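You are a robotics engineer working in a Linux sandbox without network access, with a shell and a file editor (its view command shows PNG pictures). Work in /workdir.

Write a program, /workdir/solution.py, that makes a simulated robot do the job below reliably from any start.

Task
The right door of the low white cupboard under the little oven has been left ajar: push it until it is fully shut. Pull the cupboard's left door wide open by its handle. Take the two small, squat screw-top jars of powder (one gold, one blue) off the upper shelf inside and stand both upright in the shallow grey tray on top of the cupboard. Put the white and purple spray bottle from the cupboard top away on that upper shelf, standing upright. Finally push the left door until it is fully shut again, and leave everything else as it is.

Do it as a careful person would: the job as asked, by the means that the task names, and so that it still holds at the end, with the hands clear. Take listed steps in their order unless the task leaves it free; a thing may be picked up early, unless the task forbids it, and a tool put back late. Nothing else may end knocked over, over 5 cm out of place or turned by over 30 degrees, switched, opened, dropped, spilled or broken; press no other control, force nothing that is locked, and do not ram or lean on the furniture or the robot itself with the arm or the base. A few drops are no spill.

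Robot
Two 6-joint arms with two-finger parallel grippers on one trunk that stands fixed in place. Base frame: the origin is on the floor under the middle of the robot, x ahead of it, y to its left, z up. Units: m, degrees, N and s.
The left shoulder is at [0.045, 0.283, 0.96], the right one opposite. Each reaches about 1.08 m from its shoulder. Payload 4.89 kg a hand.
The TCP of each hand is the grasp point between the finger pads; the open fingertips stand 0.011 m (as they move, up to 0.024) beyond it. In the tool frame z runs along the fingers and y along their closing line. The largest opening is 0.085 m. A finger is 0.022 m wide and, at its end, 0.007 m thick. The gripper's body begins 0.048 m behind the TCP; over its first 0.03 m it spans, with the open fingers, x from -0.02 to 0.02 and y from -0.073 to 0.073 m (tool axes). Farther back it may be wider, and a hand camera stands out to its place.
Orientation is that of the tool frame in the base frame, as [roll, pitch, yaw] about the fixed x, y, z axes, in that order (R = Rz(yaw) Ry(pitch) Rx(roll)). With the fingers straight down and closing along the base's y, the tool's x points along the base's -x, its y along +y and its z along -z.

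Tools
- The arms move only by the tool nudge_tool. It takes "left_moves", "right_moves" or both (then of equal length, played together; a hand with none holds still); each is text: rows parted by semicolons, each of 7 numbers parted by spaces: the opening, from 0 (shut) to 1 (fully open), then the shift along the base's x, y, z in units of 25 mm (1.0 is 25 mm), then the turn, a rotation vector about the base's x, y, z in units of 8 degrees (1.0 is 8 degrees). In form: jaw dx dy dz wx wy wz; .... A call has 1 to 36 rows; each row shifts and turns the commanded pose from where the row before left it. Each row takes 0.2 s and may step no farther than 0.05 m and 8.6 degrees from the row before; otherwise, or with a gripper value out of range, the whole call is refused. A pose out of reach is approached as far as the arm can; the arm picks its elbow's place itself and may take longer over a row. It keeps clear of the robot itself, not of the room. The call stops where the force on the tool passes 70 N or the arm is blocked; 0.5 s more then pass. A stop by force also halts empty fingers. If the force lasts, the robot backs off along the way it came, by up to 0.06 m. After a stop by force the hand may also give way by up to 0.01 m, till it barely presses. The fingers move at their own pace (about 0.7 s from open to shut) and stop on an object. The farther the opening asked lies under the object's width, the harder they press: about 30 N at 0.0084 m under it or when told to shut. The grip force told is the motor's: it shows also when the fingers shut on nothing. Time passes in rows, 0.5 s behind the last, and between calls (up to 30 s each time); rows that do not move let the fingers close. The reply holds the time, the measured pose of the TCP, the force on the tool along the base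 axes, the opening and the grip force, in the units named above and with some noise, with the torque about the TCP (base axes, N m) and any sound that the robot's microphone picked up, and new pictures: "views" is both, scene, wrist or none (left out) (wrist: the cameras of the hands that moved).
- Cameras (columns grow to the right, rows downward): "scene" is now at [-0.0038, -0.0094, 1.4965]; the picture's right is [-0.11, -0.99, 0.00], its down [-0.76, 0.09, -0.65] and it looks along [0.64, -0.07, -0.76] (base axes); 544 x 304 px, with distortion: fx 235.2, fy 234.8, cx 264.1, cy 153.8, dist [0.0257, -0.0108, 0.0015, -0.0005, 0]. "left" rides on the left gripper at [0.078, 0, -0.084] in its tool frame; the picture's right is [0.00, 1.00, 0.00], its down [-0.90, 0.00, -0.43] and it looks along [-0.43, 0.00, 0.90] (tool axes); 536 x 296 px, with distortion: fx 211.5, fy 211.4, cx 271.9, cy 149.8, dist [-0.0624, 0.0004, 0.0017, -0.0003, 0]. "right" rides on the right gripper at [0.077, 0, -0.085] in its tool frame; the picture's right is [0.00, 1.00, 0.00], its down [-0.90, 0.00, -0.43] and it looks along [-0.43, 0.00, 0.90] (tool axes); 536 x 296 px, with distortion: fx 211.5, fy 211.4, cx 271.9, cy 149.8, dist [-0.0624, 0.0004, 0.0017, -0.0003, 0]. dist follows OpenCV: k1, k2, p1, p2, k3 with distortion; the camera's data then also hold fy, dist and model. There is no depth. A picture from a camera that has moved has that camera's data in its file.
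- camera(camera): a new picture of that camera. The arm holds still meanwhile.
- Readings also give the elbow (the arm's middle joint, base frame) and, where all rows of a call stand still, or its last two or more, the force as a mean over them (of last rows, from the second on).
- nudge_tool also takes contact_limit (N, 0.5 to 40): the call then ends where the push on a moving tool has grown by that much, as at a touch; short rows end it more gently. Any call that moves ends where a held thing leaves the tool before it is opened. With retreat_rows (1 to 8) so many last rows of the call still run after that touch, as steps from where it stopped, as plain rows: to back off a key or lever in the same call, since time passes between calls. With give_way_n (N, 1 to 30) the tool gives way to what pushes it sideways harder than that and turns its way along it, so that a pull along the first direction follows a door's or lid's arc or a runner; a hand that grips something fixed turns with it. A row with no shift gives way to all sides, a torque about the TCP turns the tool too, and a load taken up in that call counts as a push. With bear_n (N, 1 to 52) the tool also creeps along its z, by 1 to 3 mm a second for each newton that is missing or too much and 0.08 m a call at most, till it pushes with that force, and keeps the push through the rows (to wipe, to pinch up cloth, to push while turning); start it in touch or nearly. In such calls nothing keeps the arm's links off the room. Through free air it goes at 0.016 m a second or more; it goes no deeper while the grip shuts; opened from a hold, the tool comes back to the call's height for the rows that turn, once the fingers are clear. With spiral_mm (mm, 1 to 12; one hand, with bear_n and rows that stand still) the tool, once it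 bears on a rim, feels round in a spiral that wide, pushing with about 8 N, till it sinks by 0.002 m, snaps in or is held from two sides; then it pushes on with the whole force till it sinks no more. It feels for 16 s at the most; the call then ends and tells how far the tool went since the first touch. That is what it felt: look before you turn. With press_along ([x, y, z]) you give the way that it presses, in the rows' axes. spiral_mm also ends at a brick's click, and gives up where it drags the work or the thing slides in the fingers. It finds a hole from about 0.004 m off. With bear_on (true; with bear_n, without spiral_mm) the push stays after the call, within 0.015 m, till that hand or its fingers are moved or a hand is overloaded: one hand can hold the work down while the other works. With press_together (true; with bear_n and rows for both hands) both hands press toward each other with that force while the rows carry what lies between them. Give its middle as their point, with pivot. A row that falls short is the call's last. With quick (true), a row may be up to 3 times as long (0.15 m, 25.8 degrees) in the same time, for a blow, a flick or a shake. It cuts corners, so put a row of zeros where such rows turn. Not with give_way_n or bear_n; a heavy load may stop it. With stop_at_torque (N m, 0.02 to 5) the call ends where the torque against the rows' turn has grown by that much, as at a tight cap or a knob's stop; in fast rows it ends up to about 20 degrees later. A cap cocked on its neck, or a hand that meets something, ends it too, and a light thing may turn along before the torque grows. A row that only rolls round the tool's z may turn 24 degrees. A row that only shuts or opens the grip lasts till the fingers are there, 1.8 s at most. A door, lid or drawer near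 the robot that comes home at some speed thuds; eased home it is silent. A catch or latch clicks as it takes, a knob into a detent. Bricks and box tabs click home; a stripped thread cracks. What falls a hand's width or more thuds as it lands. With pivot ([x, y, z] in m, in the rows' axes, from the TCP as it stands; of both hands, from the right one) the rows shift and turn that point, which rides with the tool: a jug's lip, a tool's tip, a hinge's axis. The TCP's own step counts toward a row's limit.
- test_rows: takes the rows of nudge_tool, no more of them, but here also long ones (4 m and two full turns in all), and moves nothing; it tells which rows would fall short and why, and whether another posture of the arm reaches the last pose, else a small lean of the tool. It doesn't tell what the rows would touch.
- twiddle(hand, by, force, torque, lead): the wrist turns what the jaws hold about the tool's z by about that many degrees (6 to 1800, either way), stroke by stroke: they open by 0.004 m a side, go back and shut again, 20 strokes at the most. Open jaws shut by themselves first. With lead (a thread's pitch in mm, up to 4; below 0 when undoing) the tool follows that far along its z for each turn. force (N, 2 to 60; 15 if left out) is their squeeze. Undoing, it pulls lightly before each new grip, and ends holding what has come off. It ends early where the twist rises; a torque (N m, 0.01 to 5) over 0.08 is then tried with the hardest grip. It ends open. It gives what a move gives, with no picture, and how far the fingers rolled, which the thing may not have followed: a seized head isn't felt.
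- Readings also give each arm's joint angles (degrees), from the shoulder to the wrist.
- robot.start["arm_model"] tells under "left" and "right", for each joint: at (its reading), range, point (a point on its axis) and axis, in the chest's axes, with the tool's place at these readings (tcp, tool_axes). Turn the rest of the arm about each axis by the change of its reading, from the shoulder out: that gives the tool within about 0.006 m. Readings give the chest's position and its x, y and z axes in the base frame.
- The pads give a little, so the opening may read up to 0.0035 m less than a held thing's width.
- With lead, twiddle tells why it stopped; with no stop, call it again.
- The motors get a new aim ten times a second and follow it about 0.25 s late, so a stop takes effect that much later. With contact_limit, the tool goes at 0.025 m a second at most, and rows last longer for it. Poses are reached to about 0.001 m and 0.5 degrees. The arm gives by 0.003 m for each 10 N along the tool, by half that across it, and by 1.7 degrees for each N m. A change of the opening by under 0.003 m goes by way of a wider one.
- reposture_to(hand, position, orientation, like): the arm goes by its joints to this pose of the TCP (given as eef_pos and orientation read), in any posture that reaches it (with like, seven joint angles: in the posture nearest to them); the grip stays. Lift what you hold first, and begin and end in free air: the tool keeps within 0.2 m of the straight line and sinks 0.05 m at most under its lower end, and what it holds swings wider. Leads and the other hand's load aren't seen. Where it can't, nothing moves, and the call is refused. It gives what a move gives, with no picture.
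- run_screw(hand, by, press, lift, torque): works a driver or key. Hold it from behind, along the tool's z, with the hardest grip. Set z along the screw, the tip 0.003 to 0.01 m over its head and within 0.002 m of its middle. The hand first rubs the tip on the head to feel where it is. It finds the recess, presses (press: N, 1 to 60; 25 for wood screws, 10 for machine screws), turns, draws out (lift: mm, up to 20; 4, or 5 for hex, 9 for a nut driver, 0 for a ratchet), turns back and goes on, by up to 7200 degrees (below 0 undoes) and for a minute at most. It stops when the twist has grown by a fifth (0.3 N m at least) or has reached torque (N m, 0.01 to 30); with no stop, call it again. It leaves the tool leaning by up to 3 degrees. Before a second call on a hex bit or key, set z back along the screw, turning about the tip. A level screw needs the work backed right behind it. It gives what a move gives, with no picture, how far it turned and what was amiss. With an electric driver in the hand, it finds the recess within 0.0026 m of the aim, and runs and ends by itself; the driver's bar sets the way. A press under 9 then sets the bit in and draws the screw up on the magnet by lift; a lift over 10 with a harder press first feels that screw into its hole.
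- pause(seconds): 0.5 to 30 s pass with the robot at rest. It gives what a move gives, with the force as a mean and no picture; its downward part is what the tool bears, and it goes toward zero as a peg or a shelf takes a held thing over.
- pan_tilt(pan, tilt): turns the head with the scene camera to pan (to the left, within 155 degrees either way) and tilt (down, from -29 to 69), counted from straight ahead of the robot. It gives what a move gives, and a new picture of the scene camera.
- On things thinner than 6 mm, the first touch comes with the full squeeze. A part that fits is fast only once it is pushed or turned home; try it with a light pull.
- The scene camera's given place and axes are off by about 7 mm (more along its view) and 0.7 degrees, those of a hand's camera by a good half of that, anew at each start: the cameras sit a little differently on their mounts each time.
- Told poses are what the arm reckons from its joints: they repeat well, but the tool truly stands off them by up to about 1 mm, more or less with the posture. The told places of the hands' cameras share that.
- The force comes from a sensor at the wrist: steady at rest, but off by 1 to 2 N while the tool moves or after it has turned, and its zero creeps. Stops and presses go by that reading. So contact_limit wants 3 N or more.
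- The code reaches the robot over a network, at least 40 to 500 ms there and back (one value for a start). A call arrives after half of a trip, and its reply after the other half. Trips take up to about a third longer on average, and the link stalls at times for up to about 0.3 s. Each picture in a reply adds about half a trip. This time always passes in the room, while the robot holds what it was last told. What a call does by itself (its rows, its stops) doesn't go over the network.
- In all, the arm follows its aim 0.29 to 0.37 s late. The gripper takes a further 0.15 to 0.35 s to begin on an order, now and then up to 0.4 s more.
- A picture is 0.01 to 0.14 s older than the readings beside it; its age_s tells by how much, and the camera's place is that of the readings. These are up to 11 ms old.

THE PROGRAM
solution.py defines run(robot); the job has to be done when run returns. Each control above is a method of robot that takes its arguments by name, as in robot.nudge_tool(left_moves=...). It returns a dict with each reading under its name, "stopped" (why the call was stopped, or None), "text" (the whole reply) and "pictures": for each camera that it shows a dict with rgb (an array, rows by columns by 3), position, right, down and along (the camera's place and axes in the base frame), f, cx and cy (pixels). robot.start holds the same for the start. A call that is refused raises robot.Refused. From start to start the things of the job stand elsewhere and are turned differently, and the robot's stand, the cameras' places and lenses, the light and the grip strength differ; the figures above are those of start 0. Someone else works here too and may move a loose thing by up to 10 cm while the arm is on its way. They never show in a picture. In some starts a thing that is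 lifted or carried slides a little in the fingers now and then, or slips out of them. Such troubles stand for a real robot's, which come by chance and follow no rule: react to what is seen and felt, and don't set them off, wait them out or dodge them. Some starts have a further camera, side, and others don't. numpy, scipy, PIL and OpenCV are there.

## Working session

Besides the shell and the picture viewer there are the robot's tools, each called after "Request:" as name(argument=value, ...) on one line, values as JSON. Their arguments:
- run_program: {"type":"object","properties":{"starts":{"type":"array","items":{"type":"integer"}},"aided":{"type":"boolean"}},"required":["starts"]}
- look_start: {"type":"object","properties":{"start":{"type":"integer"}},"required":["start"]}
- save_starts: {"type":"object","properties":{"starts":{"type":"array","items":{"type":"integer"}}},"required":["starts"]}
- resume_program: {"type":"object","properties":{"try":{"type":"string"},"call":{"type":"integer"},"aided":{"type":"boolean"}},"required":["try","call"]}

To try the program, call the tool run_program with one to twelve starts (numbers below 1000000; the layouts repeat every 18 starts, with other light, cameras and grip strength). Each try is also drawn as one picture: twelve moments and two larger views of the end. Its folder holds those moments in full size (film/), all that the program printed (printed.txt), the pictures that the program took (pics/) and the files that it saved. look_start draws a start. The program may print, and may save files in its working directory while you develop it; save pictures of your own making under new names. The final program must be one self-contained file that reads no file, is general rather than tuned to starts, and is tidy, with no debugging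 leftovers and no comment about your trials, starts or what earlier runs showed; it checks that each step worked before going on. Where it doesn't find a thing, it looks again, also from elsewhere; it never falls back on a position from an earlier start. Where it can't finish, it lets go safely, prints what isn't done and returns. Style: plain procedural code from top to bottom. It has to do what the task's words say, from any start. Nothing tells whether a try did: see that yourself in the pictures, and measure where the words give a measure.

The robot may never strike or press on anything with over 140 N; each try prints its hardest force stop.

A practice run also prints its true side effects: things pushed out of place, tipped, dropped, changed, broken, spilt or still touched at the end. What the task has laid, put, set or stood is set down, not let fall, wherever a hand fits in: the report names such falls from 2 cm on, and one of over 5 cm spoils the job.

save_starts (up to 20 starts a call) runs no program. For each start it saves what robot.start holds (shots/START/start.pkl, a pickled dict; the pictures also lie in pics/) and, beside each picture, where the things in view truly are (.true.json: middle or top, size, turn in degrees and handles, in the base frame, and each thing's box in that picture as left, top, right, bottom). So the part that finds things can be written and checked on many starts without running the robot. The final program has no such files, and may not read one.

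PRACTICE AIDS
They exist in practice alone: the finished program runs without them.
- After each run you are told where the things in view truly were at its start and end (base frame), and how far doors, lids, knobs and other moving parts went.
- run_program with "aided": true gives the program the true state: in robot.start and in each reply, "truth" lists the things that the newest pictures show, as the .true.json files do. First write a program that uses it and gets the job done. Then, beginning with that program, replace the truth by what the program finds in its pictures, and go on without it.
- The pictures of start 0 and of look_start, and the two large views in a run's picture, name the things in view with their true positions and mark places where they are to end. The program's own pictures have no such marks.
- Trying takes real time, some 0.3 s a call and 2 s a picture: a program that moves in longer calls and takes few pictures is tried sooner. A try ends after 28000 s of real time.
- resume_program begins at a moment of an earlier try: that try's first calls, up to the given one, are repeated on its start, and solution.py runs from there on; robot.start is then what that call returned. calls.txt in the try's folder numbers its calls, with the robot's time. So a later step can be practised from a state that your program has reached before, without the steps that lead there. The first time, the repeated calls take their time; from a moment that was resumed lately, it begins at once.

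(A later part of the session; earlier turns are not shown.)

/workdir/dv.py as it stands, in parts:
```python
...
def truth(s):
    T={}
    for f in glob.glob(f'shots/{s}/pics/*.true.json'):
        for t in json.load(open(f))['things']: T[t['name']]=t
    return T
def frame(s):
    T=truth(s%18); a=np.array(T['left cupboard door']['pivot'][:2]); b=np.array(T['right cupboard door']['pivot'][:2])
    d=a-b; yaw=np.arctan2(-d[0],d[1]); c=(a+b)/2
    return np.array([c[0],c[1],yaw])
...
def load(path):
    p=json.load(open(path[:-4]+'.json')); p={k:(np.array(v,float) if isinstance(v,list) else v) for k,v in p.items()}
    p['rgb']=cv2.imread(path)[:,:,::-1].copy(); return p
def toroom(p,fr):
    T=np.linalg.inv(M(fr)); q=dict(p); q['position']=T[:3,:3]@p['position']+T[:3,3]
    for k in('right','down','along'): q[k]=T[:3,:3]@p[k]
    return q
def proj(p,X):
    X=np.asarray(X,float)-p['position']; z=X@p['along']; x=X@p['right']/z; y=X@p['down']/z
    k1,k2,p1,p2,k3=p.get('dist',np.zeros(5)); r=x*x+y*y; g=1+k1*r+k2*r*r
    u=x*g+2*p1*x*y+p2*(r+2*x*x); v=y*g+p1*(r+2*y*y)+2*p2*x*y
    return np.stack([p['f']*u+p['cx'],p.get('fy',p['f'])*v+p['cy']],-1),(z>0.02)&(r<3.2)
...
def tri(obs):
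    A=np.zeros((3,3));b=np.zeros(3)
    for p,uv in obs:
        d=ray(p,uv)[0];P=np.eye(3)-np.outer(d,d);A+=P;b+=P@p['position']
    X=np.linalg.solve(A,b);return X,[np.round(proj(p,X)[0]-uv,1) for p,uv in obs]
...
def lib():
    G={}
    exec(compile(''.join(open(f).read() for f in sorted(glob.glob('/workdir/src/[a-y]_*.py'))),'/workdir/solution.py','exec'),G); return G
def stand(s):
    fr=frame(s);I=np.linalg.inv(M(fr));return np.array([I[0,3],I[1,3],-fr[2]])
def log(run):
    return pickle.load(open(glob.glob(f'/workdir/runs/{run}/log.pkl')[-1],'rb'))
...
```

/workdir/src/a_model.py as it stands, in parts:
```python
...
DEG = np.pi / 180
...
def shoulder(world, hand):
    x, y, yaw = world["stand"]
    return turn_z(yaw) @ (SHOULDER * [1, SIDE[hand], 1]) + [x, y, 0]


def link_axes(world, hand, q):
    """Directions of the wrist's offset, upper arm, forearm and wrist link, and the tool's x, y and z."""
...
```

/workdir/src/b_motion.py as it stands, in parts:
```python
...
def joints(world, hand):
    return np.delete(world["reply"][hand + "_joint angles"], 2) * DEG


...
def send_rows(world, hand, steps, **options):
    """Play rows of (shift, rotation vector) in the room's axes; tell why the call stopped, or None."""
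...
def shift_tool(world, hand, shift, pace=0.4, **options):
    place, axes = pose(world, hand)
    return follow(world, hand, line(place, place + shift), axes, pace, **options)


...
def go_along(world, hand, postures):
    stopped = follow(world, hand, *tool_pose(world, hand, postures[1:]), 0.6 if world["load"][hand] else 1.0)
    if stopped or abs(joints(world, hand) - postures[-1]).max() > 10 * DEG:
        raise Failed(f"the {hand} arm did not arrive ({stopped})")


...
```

```bash
cd /workdir && cat src/e_things.py src/z_explore.py src/z_log.py dv.py ed.py build.sh t4.py
```

```text
# ---------------------------------------------------------------- taking and setting down

def item_axes(item):
    """Axes of a jar or bottle: z from its foot to its top; x points down where it lies."""
    if item["axis"][2] > 0.5:
        return np.eye(3)
    return np.stack([-UP, np.cross(item["axis"], -UP), item["axis"]], -1)


def item_box(item):
    radius, height = KINDS[item["kind"]]["radius"], KINDS[item["kind"]]["height"]
    foot, axis = item["foot"], item["axis"]
    if axis[2] > 0.5:
        return box((-radius, radius, -radius, radius, foot[2], foot[2] + height), foot, rounding=radius)
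    return box((0, height, -radius, radius, foot[2] - radius, foot[2] + radius), foot, np.arctan2(axis[1], axis[0]))


def note_loose_things(world):
    """Put the tray, the jars and the bottle among the things to keep clear of, as they were last seen."""
    things = {name: thing for name, thing in world["things"].items() if not name.startswith("loose")}
    x, y = TRAY_LENGTH / 2, TRAY_WIDTH / 2
    for i, rim in enumerate([(-x, x, y - 0.004, y), (-x, x, -y, 0.004 - y), (x - 0.004, x, -y, y), (-x, 0.004 - x, -y, y)]):
        things[f"loose rim {i}"] = box(rim + (TOP_Z, TOP_Z + TRAY_HEIGHT), world["tray"], world["tray"][2])
    world["things"] = {**things, **{f"loose {id(item)}": item_box(item) for item in world["items"]}}


def load_balls(kind, pitch, flip):
    """Balls, in the tool's frame, that cover a held thing."""
    radius, height, hold = (KINDS[kind][name] for name in ("radius", "height", "hold"))
    up = hand_axes(0.0, pitch, flip)[2]
    return [(*(up * (z - hold)), radius + 0.003) for z in np.linspace(0.018, height - 0.018, int(height / 0.03) + 1)]


def rate_moves(world, grip, places, axes, checks):
    """Postures and a score for runs of tool poses. A check is (which poses, opening, load, allowed touches)."""
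    q = joints_for(world, grip["hand"], places, axes[..., None, :, :] + np.zeros(places.shape + (3,)), grip["branch"])
    gap = np.where(reachable(q), 0.035, -1.0)
    for which, width, load, touch in checks:
        kept = gap > 0
        gap[kept] = np.minimum(gap[kept], clearance(world, grip["hand"], q[kept][:, which], width, load, touch).min(1))
    score = 0.4 * gap + np.minimum(gap, 0.012) + 0.04 * np.minimum(joint_room(q).min(-1), 0.25)
    return q, np.where(gap > 0.002, score, -1.0)


def rate_picks(world, grip, item):
    """Ways to take a thing: postures before it, at it and with it lifted, for each heading of the hand."""
    frame = item_axes(item)
    yaws = np.arange(-180, 180, 6) * DEG if item["axis"][2] > 0.5 else np.arange(-18, 19, 6) * DEG
    axes = frame @ hand_axes(yaws, grip["pitch"], grip["flip"])
    at = item["foot"] + KINDS[item["kind"]]["hold"] * item["axis"]
    places = at - np.array([APPROACH, APPROACH / 2, 0, 0])[:, None] * axes[:, None, :, 2] + np.outer([0, 0, 0, LIFT], UP)
    name = f"loose {id(item)}"
    touch = [("tip", "top"), ("tip", "shelf"), ("tip", name), ("finger", name), ("palm", name), ("load", name)]
    load = load_balls(item["kind"], grip["pitch"], grip["flip"])
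    return rate_moves(world, grip, places, axes, [([0, 1, 2], grip["jaws"], (), touch), ([3], HELD_JAWS, load, touch)])


def rate_puts(world, grip, spots):
    """Ways to set a thing down: postures over, at and back from each spot, for each heading of the hand."""
    axes = hand_axes(np.arange(-120, 121, 6) * DEG, grip["pitch"], grip["flip"])
    offsets = np.outer([LIFT, 0, 0.015, 0.03], UP) - np.array([0, 0, APPROACH / 2, APPROACH])[:, None] * axes[:, None, :, 2]
    places = spots[:, None, None, :3] + KINDS[grip["kind"]]["hold"] * UP + offsets
    touch = [("tip", "top"), ("tip", "shelf")]
    load = load_balls(grip["kind"], grip["pitch"], grip["flip"])
    q, score = rate_moves(world, grip, places, axes, [([1, 2, 3], RELEASE_JAWS, (), touch), ([0], HELD_JAWS, load, ())])
    return q, np.where(score > 0, score + spots[:, None, 3], -1.0)


def leave_room(world, hand, spots, puts, score):
    """Rate each spot for a jar also by the best way that it leaves for setting down another."""
    weights, radii, parts = body_balls(RELEASE_JAWS)
    low = np.isin(parts, ["tip", "finger", "palm"])
    centres = shoulder(world, hand) + weights[low] @ link_axes(world, hand, puts[score > 0][:, 1])
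    others, second = spots[np.nonzero(score > 0)[0], :3], []
    for spot in spots[:, :3]:
        gap = (box_distance(centres, item_box({"kind": "jar", "foot": spot, "axis": UP})) - radii[low]).min(1)
        gap = np.minimum(gap, norm(others - spot) - 2 * KINDS["jar"]["radius"])
        second.append((score[score > 0] + 1.2 * np.minimum(gap - 0.018, 0))[gap > 0.005].max(initial=0))
    return np.where(score > 0, (score + np.array(second)[:, None]) / 2, -1.0)


def plan_grip(world, item, spots, more):
    """Choose a hand and a grip that both take a thing and set it down at one of the spots."""
    kind = KINDS[item["kind"]]
    plans = []
    for hand in SIDE:
        for branch, flip, pitch in combinations([1, -1], [1, -1], kind["pitches"]):
            if item["kind"] == "bottle" and flip > 0 and pitch > 26:
                continue  # the camera would meet the spray button
            grip = {"kind": item["kind"], "hand": hand, "branch": branch, "flip": flip, "pitch": pitch * DEG, "jaws": 0.075}
            picks, pick_score = rate_picks(world, grip, item)
            if pick_score.max() < 0:
                continue
            puts, put_score = rate_puts(world, grip, spots)
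            put_score = (leave_room(world, hand, spots, puts, put_score) if more else put_score).ravel()
            change = abs(picks[:, None, 3] - puts[..., 0, :].reshape(-1, 6))
            score = (pick_score[:, None] + put_score - 0.002 * change[..., 4:].sum(-1) + 0.005 * flip
                     - 0.0002 * abs(pitch - kind["best pitch"]) - (change[..., 5] > np.pi) * item["axis"][2])
            pick, put = np.unravel_index(np.argmax(score), score.shape)
            if score[pick, put] > -0.5:
                plans.append({**grip, "pick": picks[pick], "put": puts.reshape(-1, 4, 6)[put], "score": score[pick, put]})
    return max(plans, key=lambda plan: plan["score"], default=None)


def tray_spots(world):
    """Places for a jar in the tray, as (x, y, z, liking)."""
    local = combinations(np.linspace(-0.056, 0.056, 11), [-0.016, 0, 0.016], [0])
    room = np.minimum(TRAY_LENGTH / 2 - abs(local[:, 0]), TRAY_WIDTH / 2 - abs(local[:, 1]))
    x, y, yaw = world["tray"]
    return free_spots(world, local @ turn_z(yaw).T + [x, y, TOP_Z + TRAY_FLOOR], 0.7 * np.minimum(room, 0.05))


def shelf_spots(world):
    """Places for the bottle on the shelf, well behind the door."""
    places = combinations([0.075, 0.1, 0.125], np.linspace(0.1, 0.34, 5), [SHELF_Z])
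    return free_spots(world, places, 0.3 * np.minimum(places[:, 0], 0.11))


def free_spots(world, places, liking):
    apart = np.min([norm(places - item["foot"]) for item in world["items"]] + [np.full(len(places), 0.07)], 0)
    return np.c_[places, liking + 0.3 * apart][apart > 0.048]


def aside_spots(world, grip):
    """Places on the cupboard top where the bottle is out of the way of an arm at the tray."""
    places = combinations(np.linspace(0.06, 0.3, 7), np.linspace(0.09, 0.41, 9), [TOP_Z])
    weights, radii, _ = body_balls(FULL_OPENING)
    centres = shoulder(world, grip["hand"]) + weights @ link_axes(world, grip["hand"], grip["put"])
    gap = np.array([(box_distance(centres, item_box({"kind": "bottle", "foot": place, "axis": UP})) - radii).min()
                    for place in places])
    usable = (tray_distance(world, places) > 0.04) & (gap > 0.03)
    return free_spots(world, places[usable], 0.2 * np.minimum(gap[usable], 0.13))


def tray_distance(world, places):
    """How far places lie outside the tray's rim, seen from above; below 0 they are inside."""
    limits = (-TRAY_LENGTH / 2, TRAY_LENGTH / 2, -TRAY_WIDTH / 2, TRAY_WIDTH / 2, 0.6, 2)
    return box_distance(places, box(limits, world["tray"], world["tray"][2]))


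def holding(world, hand):
    return 0.02 < opening(world, hand) < 0.052


def check_hold(world, hand):
    if not holding(world, hand):
        raise Failed("the hand holds nothing")


def take(world, item, spots, more):
    """Grasp a thing and lift it, after seeing from close by that it is still in its place."""
    for _ in range(4):
        grip = plan_grip(world, item, spots, more)
        if grip is None:
            raise Failed(f"no hand can move the {item['kind']} to its place")
        hand, planned = grip["hand"], item["foot"]
        park(world, OTHER[hand])
        set_jaws(world, hand, grip["jaws"])
        travel(world, hand, grip["pick"][0])
        see_again(world, item, look(world, hand))
        if norm(item["foot"] - planned) < 0.008:
            break
    else:
        raise Failed(f"the {item['kind']} does not stay in one place")
    places, axes = tool_pose(world, hand, grip["pick"])
    places += item["foot"] - planned
    if follow(world, hand, places[1:3], axes[1:3], 0.3, contact_limit=5):
        follow(world, hand, places[:1], axes[:1], 0.3)
        raise Failed(f"the hand met something before the {item['kind']}")
    set_jaws(world, hand, 0)
    check_hold(world, hand)
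    world["items"] = [other for other in world["items"] if other is not item]
    world["load"][hand], world["grip"] = load_balls(item["kind"], grip["pitch"], grip["flip"]), grip
    note_loose_things(world)
    look(world, hand)
    shift_tool(world, hand, LIFT * UP, 0.2)
    check_hold(world, hand)
    look(world, hand)


def put_down(world, spots_of, more):
    """Carry the held thing over the best spot, lower it until it stands, let go and draw back."""
    grip = world["grip"]
    hand = grip["hand"]
    for _ in range(5):
        spots, planned = spots_of(world), world["tray"]
        puts, score = rate_puts(world, grip, spots)
        score = leave_room(world, hand, spots, puts, score) if more else score
        change = abs(puts[..., 0, :] - joints(world, hand))
        score = score - 0.002 * change[..., 4:].sum(-1) - (change[..., 5] > np.pi)
        if score.max(initial=-1) < -0.5:
            raise Failed(f"there is no room to set the {grip['kind']} down")
        postures = puts.reshape(-1, 4, 6)[np.argmax(score)]
        carry(world, hand, postures[0])
        check_hold(world, hand)
        see_tray(world, look(world, hand))
        if norm((world["tray"] - planned)[:2]) < 0.004:
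            break
    places, axes = tool_pose(world, hand, postures)
    landed = follow(world, hand, [places[1] + 0.012 * UP], axes[1], 0.1, contact_limit=4)
    landed = landed or follow(world, hand, [places[1] - 0.006 * UP], axes[1], 0.025, contact_limit=3.5)
    set_jaws(world, hand, RELEASE_JAWS)
    world["load"][hand], world["grip"] = (), None
    follow(world, hand, places[2:], axes[2:], 0.25)
    look(world, hand)
    world["items"].append({"kind": grip["kind"], "foot": places[1] - KINDS[grip["kind"]]["hold"] * UP, "axis": UP})
    note_loose_things(world)


def look(w,h):
    r=w['robot'].camera(camera=h); note(w,r); return r
def note(w,r):
    t=r['truth'];t=t if isinstance(t,list) else t['things']
    for x in t: w['T'][x['name']]=x
def R(w,c): return turn_z(w['stand'][2])@c+[w['stand'][0],w['stand'][1],0]
def see_again(w,item,p):
    t=w['T'][item['name']];item['foot']=R(w,t['centre']);item['foot'][2]=t['foot_top_z'][0];note_loose_things(w)
def see_tray(w,p):
    t=w['T']['drying tray'];w['tray']=np.r_[R(w,t['centre'])[:2],t['yaw']*DEG+w['stand'][2]];note_loose_things(w)
def head(w,target=(.05,.15,.6)):
    st=w['stand'];v=turn_z(-st[2])@(np.array(target)-[st[0],st[1],1.5])
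    note(w,w['robot'].pan_tilt(pan=np.arctan2(v[1],v[0])/DEG,tilt=np.arctan2(-v[2],norm(v[:2]))/DEG))
def close_look(w,h,target,dist,pit):
    C=combinations(np.arange(-60,61,10)*DEG,[1,-1],[1,-1],[0,.1,.2,.3,.5])
    A=hand_axes(C[:,0],(pit-(25.5-10)*C[:,1])*DEG,C[:,1])
    P=np.array(target)-(dist+C[:,3:])*(A@[-.267,0,.964])-A@[.078,0,-.084]
    q=joints_for(w,h,P,A,C[:,2]);g=np.minimum(clearance(w,h,q,.085),.04)-.005*abs(C[:,0])-(joint_room(q)<0)-.02*C[:,3]+.002*C[:,2]
    if g.max()>.02:
        set_jaws(w,h,.085);travel(w,h,q[np.argmax(g)]);look(w,h);park(w,h)
def run(robot):
    w={'T':{}};note(w,robot.start);T=w['T']
    a=np.array(T['left cupboard door']['pivot'][:2]); b=np.array(T['right cupboard door']['pivot'][:2])
    d=a-b; yaw=np.arctan2(-d[0],d[1]); c=(a+b)/2
    st=-turn_z(-yaw)@np.r_[c,0]; st[2]=-yaw
    w.update({'robot':robot,'stand':st,'reply':robot.start,'things':{n:box(l) for n,l in FURNITURE.items()},'angle':{},'load':{'left':(),'right':()},'rng':np.random.default_rng(0),'jaw':{'left':.085,'right':.085},'rest':{},'items':[]})
    w['things']['loose stuff']=box((.02,.45,.05,.45,.8,.97))
    note_door(w,'left',0.);note_door(w,'right',20*DEG)
    def rest():
        for h in SIDE: park(w,h)
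        head(w)
    rest()
    for h in SIDE: close_look(w,h,(.15,.22,.8),.42,52)
    see_tray(w,0)
    bottle={'kind':'bottle','name':'mould release spray','axis':UP};w['items'].append(bottle);see_again(w,bottle,0)
    print('right',push_door(w,'right'));rest()
    for g in (94,90,85,80,75,70):
        sw=plan_swing(w,'left',g*DEG,True)
        if sw: break
    print('pull',g,sw['hand'],[round(sw[k]/DEG) for k in('slant','slant change','pitch','pitch change')])
    pull_door(w,'left',sw);rest()
    note_door(w,'left',T['left cupboard door']['now']*DEG)
    jars=[];close_look(w,sw['hand'],(.1,.2,.47),.28,40)
    for n in('gold','blue'):
        j={'kind':'jar','name':f'jar of {n} mica','axis':UP};w['items'].append(j);see_again(w,j,0);jars.append(j);print(j['foot'])
    for i,j in enumerate(jars):
        see_tray(w,0);see_again(w,bottle,0)
        g=plan_grip(w,j,tray_spots(w),i==0)
        w2=dict(w,items=[k for k in w['items'] if k is not bottle]);note_loose_things(w2)
        g2=plan_grip(w2,j,tray_spots(w2),i==0)
        print('scores',g and g['score'],g2 and g2['score'])
        if g2 and (not g or g['score']<g2['score']-.012):
            take(w,bottle,aside_spots(w2,g2),False);put_down(w,lambda w:aside_spots(w,g2),False)
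            bottle=w['items'][-1];bottle['name']='mould release spray';rest()
        take(w,j,tray_spots(w),i==0);put_down(w,tray_spots,i==0);rest()
    take(w,bottle,shelf_spots(w),False);put_down(w,shelf_spots,False);rest()
    print('left',push_door(w,'left'));rest()


# ---- dev logger
import pickle, time
class Rec:
    def __init__(s,r):
        s.r=r; s.start=r.start; s.Refused=r.Refused; s.log=[('start',{},dict(r.start),'')]
    def __getattr__(s,n):
        def f(**k):
            import sys
            fr=sys._getframe(1);names=[]
            while fr and fr.f_code.co_name!='run': names.append(fr.f_code.co_name); fr=fr.f_back
            names='<'.join(names)
            try: o=getattr(s.r,n)(**k)
            except Exception as e:
                print('  #REFUSED',n,names,e); raise
            s.log.append((n,k,dict(o),names))
            if o.get('stopped') and 'as much as was asked' not in o['stopped'] or o.get('heard') not in (None,'click'): print('  #',len(s.log)-1,o.get('time_s'),names,o.get('stopped'),o.get('heard'))
            return o
        return f
_run=run
def run(robot):
    r=Rec(robot);t=time.process_time()
    try: _run(r)
    finally:
        pickle.dump(r.log,open('log.pkl','wb')); print('  #cpu',round(time.process_time()-t))
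"""dev helpers (not part of the solution)"""
import json,glob,pickle,numpy as np,cv2
def truth(s):
    T={}
    for f in glob.glob(f'shots/{s}/pics/*.true.json'):
        for t in json.load(open(f))['things']: T[t['name']]=t
    return T
def frame(s):
    T=truth(s%18); a=np.array(T['left cupboard door']['pivot'][:2]); b=np.array(T['right cupboard door']['pivot'][:2])
    d=a-b; yaw=np.arctan2(-d[0],d[1]); c=(a+b)/2
    return np.array([c[0],c[1],yaw])
def M(fr):
    c,s=np.cos(fr[2]),np.sin(fr[2]); return np.array([[c,-s,0,fr[0]],[s,c,0,fr[1]],[0,0,1,0],[0,0,0,1]])
def load(path):
    p=json.load(open(path[:-4]+'.json')); p={k:(np.array(v,float) if isinstance(v,list) else v) for k,v in p.items()}
    p['rgb']=cv2.imread(path)[:,:,::-1].copy(); return p
def toroom(p,fr):
    T=np.linalg.inv(M(fr)); q=dict(p); q['position']=T[:3,:3]@p['position']+T[:3,3]
    for k in('right','down','along'): q[k]=T[:3,:3]@p[k]
    return q
def proj(p,X):
    X=np.asarray(X,float)-p['position']; z=X@p['along']; x=X@p['right']/z; y=X@p['down']/z
    k1,k2,p1,p2,k3=p.get('dist',np.zeros(5)); r=x*x+y*y; g=1+k1*r+k2*r*r
    u=x*g+2*p1*x*y+p2*(r+2*x*x); v=y*g+p1*(r+2*y*y)+2*p2*x*y
    return np.stack([p['f']*u+p['cx'],p.get('fy',p['f'])*v+p['cy']],-1),(z>0.02)&(r<3.2)
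def ray(p,uv):
    K=np.array([[p['f'],0,p['cx']],[0,p.get('fy',p['f']),p['cy']],[0,0,1]])
    n=cv2.undistortPointsIter(np.array(uv,float).reshape(-1,1,2),K,np.array(p.get('dist',np.zeros(5)),float),None,None,(3,50,1e-9)).reshape(-1,2)
    d=n[:,:1]*p['right']+n[:,1:]*p['down']+p['along']; return d/np.linalg.norm(d,axis=1,keepdims=True)
def hit(p,uv,val,ax=2):
    d=ray(p,uv); return p['position']+d*((val-p['position'][ax])/d[:,ax])[:,None]
def tri(obs):
    A=np.zeros((3,3));b=np.zeros(3)
    for p,uv in obs:
        d=ray(p,uv)[0];P=np.eye(3)-np.outer(d,d);A+=P;b+=P@p['position']
    X=np.linalg.solve(A,b);return X,[np.round(proj(p,X)[0]-uv,1) for p,uv in obs]
def boxedges(b):
    x0,x1,y0,y1,z0,z1=b;E=[]
    for y in(y0,y1):
        for z in(z0,z1):E.append(((x0,y,z),(x1,y,z)))
    for x in(x0,x1):
        for z in(z0,z1):E.append(((x,y0,z),(x,y1,z)))
        for y in(y0,y1):E.append(((x,y,z0),(x,y,z1)))
    return E
def draw(p,edges,sc=2,col=(255,0,0),im=None):
    if im is None: im=cv2.resize(p['rgb'],None,fx=sc,fy=sc,interpolation=cv2.INTER_CUBIC)
    for a,b in edges:
        uv,ok=proj(p,np.linspace(a,b,40));uv=((uv+.5)*sc-.5)*16
        for i in range(39):
            if ok[i] and ok[i+1] and abs(uv[i:i+2]).max()<1e6: cv2.line(im,tuple(uv[i].astype(int)),tuple(uv[i+1].astype(int)),col,1,cv2.LINE_AA,4)
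    return im
def save(n,im): cv2.imwrite(n,np.ascontiguousarray(im[:,:,::-1]))
def grid(ims,cols):
    h=max(i.shape[0] for i in ims);w=max(i.shape[1] for i in ims);G=np.zeros((h*((len(ims)+cols-1)//cols),w*cols,3),np.uint8)
    for k,i in enumerate(ims):G[k//cols*h:k//cols*h+i.shape[0],k%cols*w:k%cols*w+i.shape[1]]=i
    return G
np.set_printoptions(precision=4,suppress=True,linewidth=170)
def lib():
    G={}
    exec(compile(''.join(open(f).read() for f in sorted(glob.glob('/workdir/src/[a-y]_*.py'))),'/workdir/solution.py','exec'),G); return G
def stand(s):
    fr=frame(s);I=np.linalg.inv(M(fr));return np.array([I[0,3],I[1,3],-fr[2]])
def log(run):
    return pickle.load(open(glob.glob(f'/workdir/runs/{run}/log.pkl')[-1],'rb'))
def things(r):
    t=r.get('truth',[]);t=t if isinstance(t,list) else t['things'];return {x['name']:x for x in t}
def rep(f,a,b,n=1):
    f='/workdir/src/'+f; s=open(f).read()
    assert s.count(a)>=1,(f,a)
    assert n==0 or s.count(a)==n,(f,a,s.count(a))
    open(f,'w').write(s.replace(a,b))
def fn(f,name,new):
    """replace a top-level function"""
    import re
    f='/workdir/src/'+f; s=open(f).read()
    m=re.search(r'^def '+name+r'\(.*?(?=^\n*(def |# ---|\Z))',s,re.S|re.M); assert m,name
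    open(f,'w').write(s[:m.start()]+new.strip('\n')+'\n'+s[m.end():])
#!/bin/bash
cd /workdir; cat src/[a-y]_*.py "$@" > solution.py; python3 -m py_compile solution.py
from dv import *
import dv
globals().update(lib())
L=log('005_start3');w={'stand':dv.stand(3),'reply':L[-3][2]}
rows=np.array([r.split() for r in L[-1][1]['right_moves'].split(';')],float)
P,A=pose(w,'right');W,rad,part=body_balls(.04)
for i,r in enumerate(rows):
    P=P+r[1:4]*.025;A=Rotation.from_rotvec(r[4:]*8*DEG).as_matrix()@A
    if i>14:
        q=joints_for(w,'right',P,A,1);C=shoulder(w,'right')+W@link_axes(w,'right',q)
        print(i+1,P,(q/DEG).round(),[(box_distance(C,box(FURNITURE[n]))-rad).min().round(4) for n in('oven','oven handle')])
print([(n,nm) for n,k,r,nm in L[-4:]])
ims=[]
for s in(3,1,7,15):
    p=toroom(load(f'shots/{s}/pics/000_side.png'),frame(s));u=proj(p,(.1,-.02,.93))[0].astype(int)
    im=draw(p,boxedges(FURNITURE['oven'])+boxedges(FURNITURE['top']),3);ims.append(im[max(0,u[1]-100)*3:(u[1]+100)*3,(u[0]-65)*3:(u[0]+65)*3])
save('v/a.png',grid(ims,4))
```

```bash
cd /workdir && python3 - <<'E'
from dv import *
L=log('005_start3')
for n,k,r,nm in L[-6:]: print(n,nm,r.get('time_s'),r.get('right_eef_pos'),r.get('stopped'), len(k.get('right_moves','').split(';')))
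print(L[-1][2]['text'])
E
sed -i "s/L\[-3\]\[2\]/L[-2][2]/" t4.py; python3 t4.py
```

```text
nudge_tool send_rows<set_jaws<take 167.1 [0.8807, -0.3593, 0.4778] None 4
camera look<take None None None 1
nudge_tool send_rows<follow<shift_tool<take 170.2 [0.8809, -0.3595, 0.5372] None 10
camera look<take None None None 1
nudge_tool send_rows<follow<go_along<carry<put_down 177.0 [0.7694, -0.3456, 0.8771] None 20
nudge_tool send_rows<follow<go_along<carry<put_down 182.5 [1.0934, -0.3285, 0.8854] stopped in row 20 (right hand): the arm was blocked (forearm on something outside); the commanded pose is now the measured one 20
time_s: 182.5
left_eef_pos: [0.2586, 0.286, 1.3807]
left_orientation: [179.8, 0.2, 179.7]
left_ft_force: [-0.1, -0.2, 0.2]
left_moment: [-0.01, -0.05, 0.0]
left_gripper_width: 0.0852
left_finger_force: 0.1
left_joint angles: [0.3, -24.9, 0.0, 70.0, 45.3, 90.2, 0.0]
left_elbow: [-0.1189, 0.4141, 1.3451]
right_eef_pos: [1.0934, -0.3285, 0.8854]
right_orientation: [179.8, -55.6, 12.3]
right_ft_force: [-0.8, -1.1, 0.5]
right_moment: [0.07, 0.04, 0.1]
right_gripper_width: 0.0396
right_finger_force: 42.5
right_joint angles: [-5.8, 72.8, 0.0, 38.9, 166.0, 75.3, 169.5]
right_elbow: [0.4648, -0.4539, 1.0859]
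right joints allow a turn about the tool's z of: [0.0, -340.0]
the right forearm leant on something, up to 78 N
chest position: [0.0003, -0.0, 0.96]
chest axes: [[1.0, 0.0002, -0.0001], [-0.0002, 1.0, 0.0], [0.0001, 0.0, 1.0]]
head pan, tilt: [-21.4, 45.0]
hardest press of base, trunk or arm so far: 76 N
stops so far: 1
stopped in row 20 (right hand): the arm was blocked (forearm on something outside); the commanded pose is now the measured one
16 [0.2912 0.153  0.89  ] [ -6.  71.  43. 168.  74. 169.] [np.float64(0.0304), np.float64(0.0349)]
17 [0.3035 0.1537 0.8905] [ -6.  73.  38. 165.  75. 169.] [np.float64(0.0189), np.float64(0.0304)]
18 [0.3115 0.1542 0.8909] [ -6.  75.  34. 163.  75. 170.] [np.float64(0.0111), np.float64(0.0284)]
19 [0.3167 0.1545 0.8911] [ -6.  76.  32. 162.  75. 170.] [np.float64(0.0058), np.float64(0.0276)]
20 [0.3193 0.1546 0.8912] [ -5.  77.  30. 161.  76. 170.] [np.float64(0.0032), np.float64(0.0273)]
[('nudge_tool', 'send_rows<follow<shift_tool<take'), ('camera', 'look<take'), ('nudge_tool', 'send_rows<follow<go_along<carry<put_down'), ('nudge_tool', 'send_rows<follow<go_along<carry<put_down')]
```

View /workdir/v/a.png

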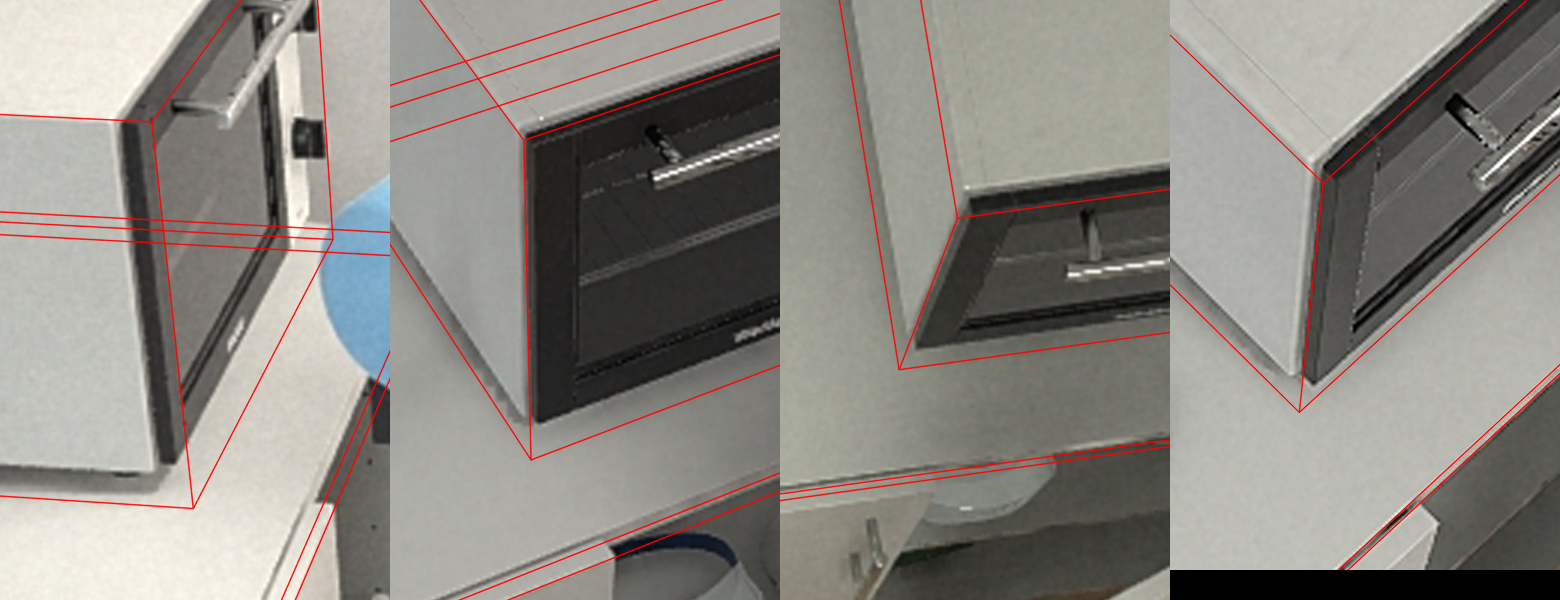

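```bash
cd /workdir && cat > t4.py <<'E'
from dv import *
import dv
globals().update(lib())
T=truth(3)
print(list(T))
for n,t in T.items():
    if 'oven' in n: print(t)
print(dv.stand(3))
obs=[]
for s,uv in zip((3,1,7,15),[(225,122),(265,180),(288,272),(308,183)]):
    p=toroom(load(f'shots/{s}/pics/000_side.png'),frame(s));u=proj(p,(.1,-.02,.93))[0].astype(int)
    obs.append((p,np.array([(uv[0]+.5)/3-.5+u[0]-65,(uv[1]+.5)/3-.5+max(0,u[1]-100)])))
print(tri(obs))
E
python3 t4.py; ls runs/005_start3 runs/005_start3/film
```

```text
['right cupboard door', 'left cupboard door', 'drying tray', 'mould release spray', 'top cupboard shelf', 'cordless glue gun', 'glue gun trigger', 'spray button']
[-0.792   0.4805  0.    ]
(array([ 0.0708, -0.048 ,  1.0393]), [array([3.8, 1.2]), array([ 0.2, -0.8]), array([-1.5,  0.7]), array([-2.7, -4.6])])
runs/005_start3:
calls.txt
film
film.png
log.pkl
pics
printed.txt
solution.py

runs/005_start3/film:
00_0s.png
01_9s.png
02_30s.png
03_47s.png
04_63s.png
05_70s.png
06_90s.png
07_104s.png
08_120s.png
09_131s.png
10_165s.png
11_183s.png
```

```bash
cd /workdir && python3 -c "
import cv2
a=cv2.imread('runs/005_start3/film/11_183s.png');print(a.shape)
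b=cv2.imread('runs/005_start3/film.png');print(b.shape)
cv2.imwrite('v/a.png',b[b.shape[0]*55//100:])
"
```

```text
(400, 640, 3)
(1000, 1280, 3)
```

View /workdir/v/a.png

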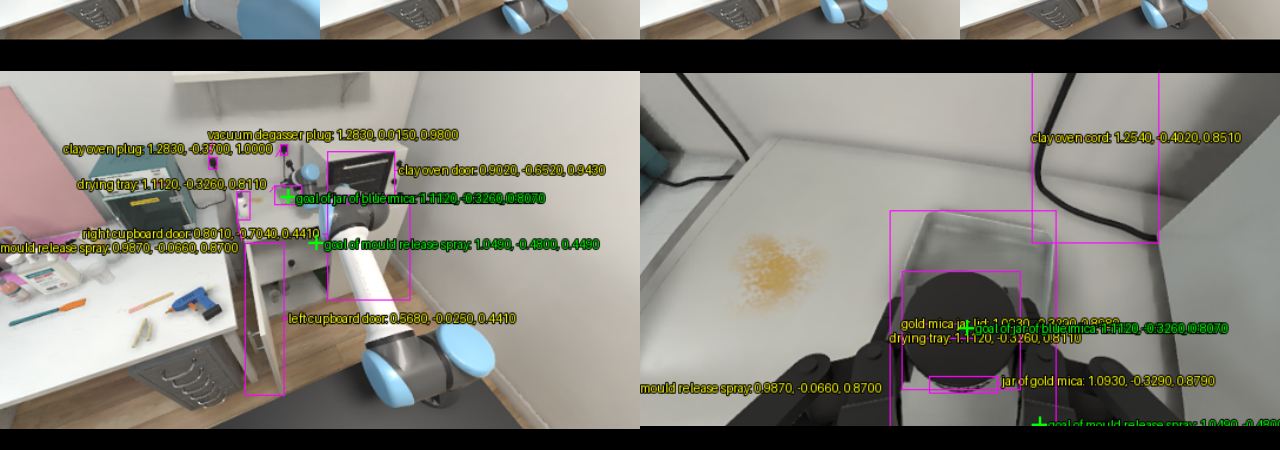

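```bash
cd /workdir && tail -3 runs/005_start3/calls.txt | cut -c1-100; cat > solution.py <<'E'
def run(robot):
    r=robot.start
    print(r['right_eef_pos'])
    for i in range(25):
        r=robot.nudge_tool(right_moves="0 0.04 0 0 0 0 0")
        if 'leant' in r['text'] or r['stopped']:
            break
    print(i,r['right_eef_pos'],r['right_joint angles'],[l for l in r['text'].split('\n') if 'leant' in l],r['stopped'])
E
```

```text
48 170.3 s camera
49 177.0 s nudge_tool
50 182.5 s nudge_tool
```

Request:
resume_program(try="005_start3", call=50, aided=true)

```text
start 3: the program ran to its end; ended at 185 s after 2 calls; force stops 0; side effects: oven door is still touched; mica gold is still touched; mica gold/cap is still touched; picture: runs/006_start3/film.png
truly, at the start (base frame, m): right cupboard door middle [0.723, -0.715, 0.441], turned to 20.0 degrees (shut 0.0, open 108.0); left cupboard door middle [0.801, -0.256, 0.441], turned to 0.0 degrees (shut 0.0, open 108.0); drying tray middle [1.112, -0.326, 0.811], turned -1.0 degrees; mould release spray middle [0.987, -0.066, 0.87], turned 45.0 degrees; top cupboard shelf top [1.049, -0.48, 0.449], turned -90.0 degrees; cordless glue gun middle [0.553, 0.195, 0.766], turned -70.0 degrees; glue gun trigger middle [0.56, 0.203, 0.766], turned to -0.0 degrees (shut 0.0, open 20.0); spray button middle [0.987, -0.066, 0.954], slid to -0.0 (shut 0.0, open 0.007)
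truly, at the end (base frame, m): right cupboard door middle [0.801, -0.704, 0.441], turned to -0.0 degrees (shut 0.0, open 108.0); left cupboard door middle [0.568, -0.025, 0.441], turned to 93.8 degrees (shut 0.0, open 108.0); jar of gold mica middle [1.095, -0.329, 0.878], turned -95.0 degrees; drying tray middle [1.112, -0.326, 0.811], turned -1.0 degrees; mould release spray middle [0.987, -0.066, 0.87], turned 45.0 degrees; top cupboard shelf top [1.049, -0.48, 0.449], turned -90.0 degrees; gold mica jar lid middle [1.095, -0.329, 0.897], turned -95.0 degrees; clay oven cord middle [1.254, -0.402, 0.851]; clay oven plug middle [1.283, -0.37, 1.0], turned -90.0 degrees; spray button middle [0.987, -0.066, 0.954], slid to -0.0 (shut 0.0, open 0.007); clay oven door middle [0.902, -0.652, 0.943], turned to -0.0 degrees (shut 0.0, open 88.0); vacuum degasser plug middle [1.283, 0.015, 0.98], turned -90.0 degrees
truly, parts that move: right cupboard door turns from 0 (shut) to 108 (open) degrees: 20 at the start, 0 to 20 on the way, -0 at the end; left cupboard door turns from 0 (shut) to 108 (open) degrees: 0 at the start, 0 to 93.8 on the way, 93.8 at the end; glue gun trigger turns from 0 (shut) to 20 (open) degrees: -0 at the start, -0 to -0 on the way, -0 at the end; spray button slides from 0 (shut) to 7 (open) mm: -0 at the start, -0 to -0 on the way, -0 at the end; clay oven door turns from 0 (shut) to 88 (open) degrees: -0 at the start, -0 to -0 on the way, -0 at the end; clay oven timer dial turns from 0 (shut) to 270 (open) degrees: 0 at the start, 0 to 0 on the way, 0 at the end; clay oven temperature dial turns from 0 (shut) to 270 (open) degrees: 0 at the start, 0 to 0 on the way, 0 at the end; top steel cabinet drawer slides from 0 (shut) to 315 (open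) mm: 0 at the start, 0 to 0 on the way, 0 at the end
[1.0936, -0.3284, 0.8853]
1 [1.0951, -0.329, 0.8853] [-5.8, 73.3, 0.0, 37.9, 165.4, 75.4, 169.5] ['the right forearm leant on something, up to 6 N'] None
```

```bash
cd /workdir && cat > solution.py <<'E'
import numpy as np
def run(robot):
    def mv(d):
        n=int(np.abs(d).max()/.01)+1
        return robot.nudge_tool(right_moves=";".join(["0 %f %f %f 0 0 0"%tuple(np.array(d)/n/.025)]*n))
    p0=np.array(robot.start['right_eef_pos']);r=robot.start
    for dy,dz in [(0,-.03),(0,.03),(0,.06),(.03,0),(.06,0),(.08,0),(.095,0),(.11,0)]:
        r=mv([p0[0]-.03-r['right_eef_pos'][0],0,0])
        r=mv(p0+[-.03,dy,dz]-r['right_eef_pos'])
        hit=False
        for i in range(30):
            r=mv([.002,0,0])
            if 'leant' in r['text'] or r['stopped']:
                hit=True;break
        q=np.radians(r['right_joint angles']);o=.425*np.sin(q[1])+.392*np.sin(q[1]+q[3])
        print(dy,dz,hit,i,'w1',np.round([.06+o*np.cos(q[0])-.792,-.42+o*np.sin(q[0])+.4805,.96+.425*np.cos(q[1])+.392*np.cos(q[1]+q[3])],4),[l for l in r['text'].split('\n') if 'leant' in l],r['stopped'])
E
```

```text
(no output)
```

Request:
resume_program(try="005_start3", call=50, aided=true)

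```text
start 3: the program ran to its end; ended at 387 s after 185 calls; force stops 0; side effects: mica gold is still touched; mica gold/cap is still touched; picture: runs/007_start3/film.png
truly, at the start (base frame, m): right cupboard door middle [0.723, -0.715, 0.441], turned to 20.0 degrees (shut 0.0, open 108.0); left cupboard door middle [0.801, -0.256, 0.441], turned to 0.0 degrees (shut 0.0, open 108.0); drying tray middle [1.112, -0.326, 0.811], turned -1.0 degrees; mould release spray middle [0.987, -0.066, 0.87], turned 45.0 degrees; top cupboard shelf top [1.049, -0.48, 0.449], turned -90.0 degrees; cordless glue gun middle [0.553, 0.195, 0.766], turned -70.0 degrees; glue gun trigger middle [0.56, 0.203, 0.766], turned to -0.0 degrees (shut 0.0, open 20.0); spray button middle [0.987, -0.066, 0.954], slid to -0.0 (shut 0.0, open 0.007)
truly, at the end (base frame, m): right cupboard door middle [0.801, -0.704, 0.441], turned to -0.0 degrees (shut 0.0, open 108.0); left cupboard door middle [0.568, -0.025, 0.441], turned to 93.8 degrees (shut 0.0, open 108.0); jar of gold mica middle [1.124, -0.219, 0.877], turned -95.0 degrees; drying tray middle [1.112, -0.326, 0.811], turned -1.0 degrees; jar of blue mica middle [0.88, -0.259, 0.47], turned -90.0 degrees; mould release spray middle [0.987, -0.066, 0.87], turned 45.0 degrees; top cupboard shelf top [1.049, -0.48, 0.449], turned -90.0 degrees; gold mica jar lid middle [1.124, -0.219, 0.897], turned -95.0 degrees; spray button middle [0.987, -0.066, 0.954], slid to -0.0 (shut 0.0, open 0.007); clay oven cord middle [1.254, -0.402, 0.851]; clay oven plug middle [1.283, -0.37, 1.0], turned -90.0 degrees; vacuum degasser plug middle [1.283, 0.015, 0.98], turned -90.0 degrees; vacuum degasser cord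 middle [1.241, 0.098, 0.846]
truly, parts that move: right cupboard door turns from 0 (shut) to 108 (open) degrees: 20 at the start, -0 to 20 on the way, -0 at the end; left cupboard door turns from 0 (shut) to 108 (open) degrees: 0 at the start, 0 to 93.8 on the way, 93.8 at the end; glue gun trigger turns from 0 (shut) to 20 (open) degrees: -0 at the start, -0 to -0 on the way, -0 at the end; spray button slides from 0 (shut) to 7 (open) mm: -0 at the start, -0 to -0 on the way, -0 at the end; clay oven door turns from 0 (shut) to 88 (open) degrees: -0 at the start, -0 to -0 on the way, -0 at the end
0 -0.03 True 16 w1 [ 0.0377 -0.0177  0.9096] ['the right forearm leant on something, up to 12 N'] None
0 0.03 True 15 w1 [ 0.0371 -0.0163  0.9693] ['the right forearm leant on something, up to 10 N'] None
0 0.06 True 12 w1 [ 0.0311 -0.017   1.0001] ['the right forearm leant on something, up to 4 N'] None
0.03 0 True 13 w1 [0.0375 0.0094 0.9406] ['the right forearm leant on something, up to 9 N'] None
0.06 0 True 18 w1 [0.0528 0.0386 0.9389] ['the right forearm leant on something, up to 16 N'] None
0.08 0 False 29 w1 [0.0781 0.0563 0.9402] [] None
0.095 0 False 29 w1 [0.0803 0.0704 0.94  ] [] None
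0.11 0 False 29 w1 [0.0835 0.0847 0.9402] [] None
```

```bash
cd /workdir && cat > /tmp/p.py <<'E'

def run(robot):
    w={'robot':robot,'stand':np.array([-.792,.4805,0]),'reply':robot.start,'jaw':{'right':0.},'load':{'left':(),'right':()}}
    h='right'
    def w1():
        A=link_axes(w,h,joints(w,h));a=shoulder(w,h)+.425*A[1]+.392*A[2]
        return np.round([a,a+.134*A[0],a+.134*A[0]+.1*A[3]],4).tolist()
    def creep(d,n=35):
        for i in range(n):
            st=send_rows(w,h,[np.r_[d,0,0,0]]);t=[l for l in w['reply']['text'].split('\n') if 'leant' in l]
            if t or st: break
        print(i,w1(),t,st)
        shift_tool(w,h,-np.array(d)*12)
    shift_tool(w,h,np.array([-.03,0,0]));shift_tool(w,h,np.array([0,.13,.0]))
    q=joints(w,h);g=q.copy();g[3]+=50*DEG
    go_along(w,h,np.linspace(q,g,20));print(w1())
    q=joints(w,h);g=q.copy();g[1]=90*DEG;g[2]=9*DEG
    go_along(w,h,np.linspace(q,g,20));print(w1())
    shift_tool(w,h,np.array([-.02,0,-.025]))
    creep([0,0,-.002])
E
./build.sh /tmp/p.py
```

```text
(no output)
```

Request:
resume_program(try="005_start3", call=50, aided=true)

```text
start 3: the program ran to its end; ended at 204 s after 12 calls; force stops 0; side effects: mica gold tipped; mica gold is still touched; mica gold/cap is still touched; picture: runs/008_start3/film.png
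truly, at the start (base frame, m): right cupboard door middle [0.723, -0.715, 0.441], turned to 20.0 degrees (shut 0.0, open 108.0); left cupboard door middle [0.801, -0.256, 0.441], turned to 0.0 degrees (shut 0.0, open 108.0); drying tray middle [1.112, -0.326, 0.811], turned -1.0 degrees; mould release spray middle [0.987, -0.066, 0.87], turned 45.0 degrees; top cupboard shelf top [1.049, -0.48, 0.449], turned -90.0 degrees; cordless glue gun middle [0.553, 0.195, 0.766], turned -70.0 degrees; glue gun trigger middle [0.56, 0.203, 0.766], turned to -0.0 degrees (shut 0.0, open 20.0); spray button middle [0.987, -0.066, 0.954], slid to -0.0 (shut 0.0, open 0.007)
truly, at the end (base frame, m): right cupboard door middle [0.801, -0.704, 0.441], turned to -0.0 degrees (shut 0.0, open 108.0); left cupboard door middle [0.568, -0.025, 0.441], turned to 93.8 degrees (shut 0.0, open 108.0); jar of gold mica middle [1.004, -0.202, 1.089], turned -91.0 degrees; drying tray middle [1.112, -0.326, 0.811], turned -1.0 degrees; jar of blue mica middle [0.88, -0.259, 0.47], turned -90.0 degrees; mould release spray middle [0.987, -0.066, 0.87], turned 45.0 degrees; top cupboard shelf top [1.049, -0.48, 0.449], turned -90.0 degrees; gold mica jar lid middle [0.987, -0.203, 1.098], turned -91.0 degrees; spray button middle [0.987, -0.066, 0.954], slid to -0.0 (shut 0.0, open 0.007); jar of green mica middle [1.123, -0.17, 1.391], turned -84.0 degrees; jar of red mica middle [1.123, -0.245, 1.391], turned -76.0 degrees; clay oven plug middle [1.283, -0.37, 1.0], turned -90.0 degrees; vacuum degasser plug middle [1.283, 0.015, 0.98], turned -90.0 degrees; red resin toadstool middle [1.128, -0.38, 1.399], turned -110.0 degrees; clay oven cord middle [1.254, -0.402, 0.851]; degasser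 vent valve middle [0.994, 0.217, 1.046], turned to 90.0 degrees (shut 0.0, open 90.0)
truly, parts that move: right cupboard door turns from 0 (shut) to 108 (open) degrees: 20 at the start, -0 to 20 on the way, -0 at the end; left cupboard door turns from 0 (shut) to 108 (open) degrees: 0 at the start, 0 to 93.8 on the way, 93.8 at the end; glue gun trigger turns from 0 (shut) to 20 (open) degrees: -0 at the start, -0 to -0 on the way, -0 at the end; spray button slides from 0 (shut) to 7 (open) mm: -0 at the start, -0 to -0 on the way, -0 at the end; clay oven door turns from 0 (shut) to 88 (open) degrees: -0 at the start, -0 to -0 on the way, -0 at the end; degasser vent valve turns from 0 (shut) to 90 (open) degrees: 90 at the start, 90 to 90 on the way, 90 at the end
[[0.0266, 0.1029, 0.941], [0.0191, 0.2367, 0.941], [-0.0074, 0.2352, 1.0374]]
[[0.0789, 0.1044, 0.8987], [0.0716, 0.2382, 0.8987], [0.0213, 0.2355, 0.9851]]
5 [[0.0596, 0.1048, 0.8633], [0.0521, 0.2385, 0.8633], [0.0016, 0.2357, 0.9496]] ['the right forearm leant on something, up to 7 N'] None
```

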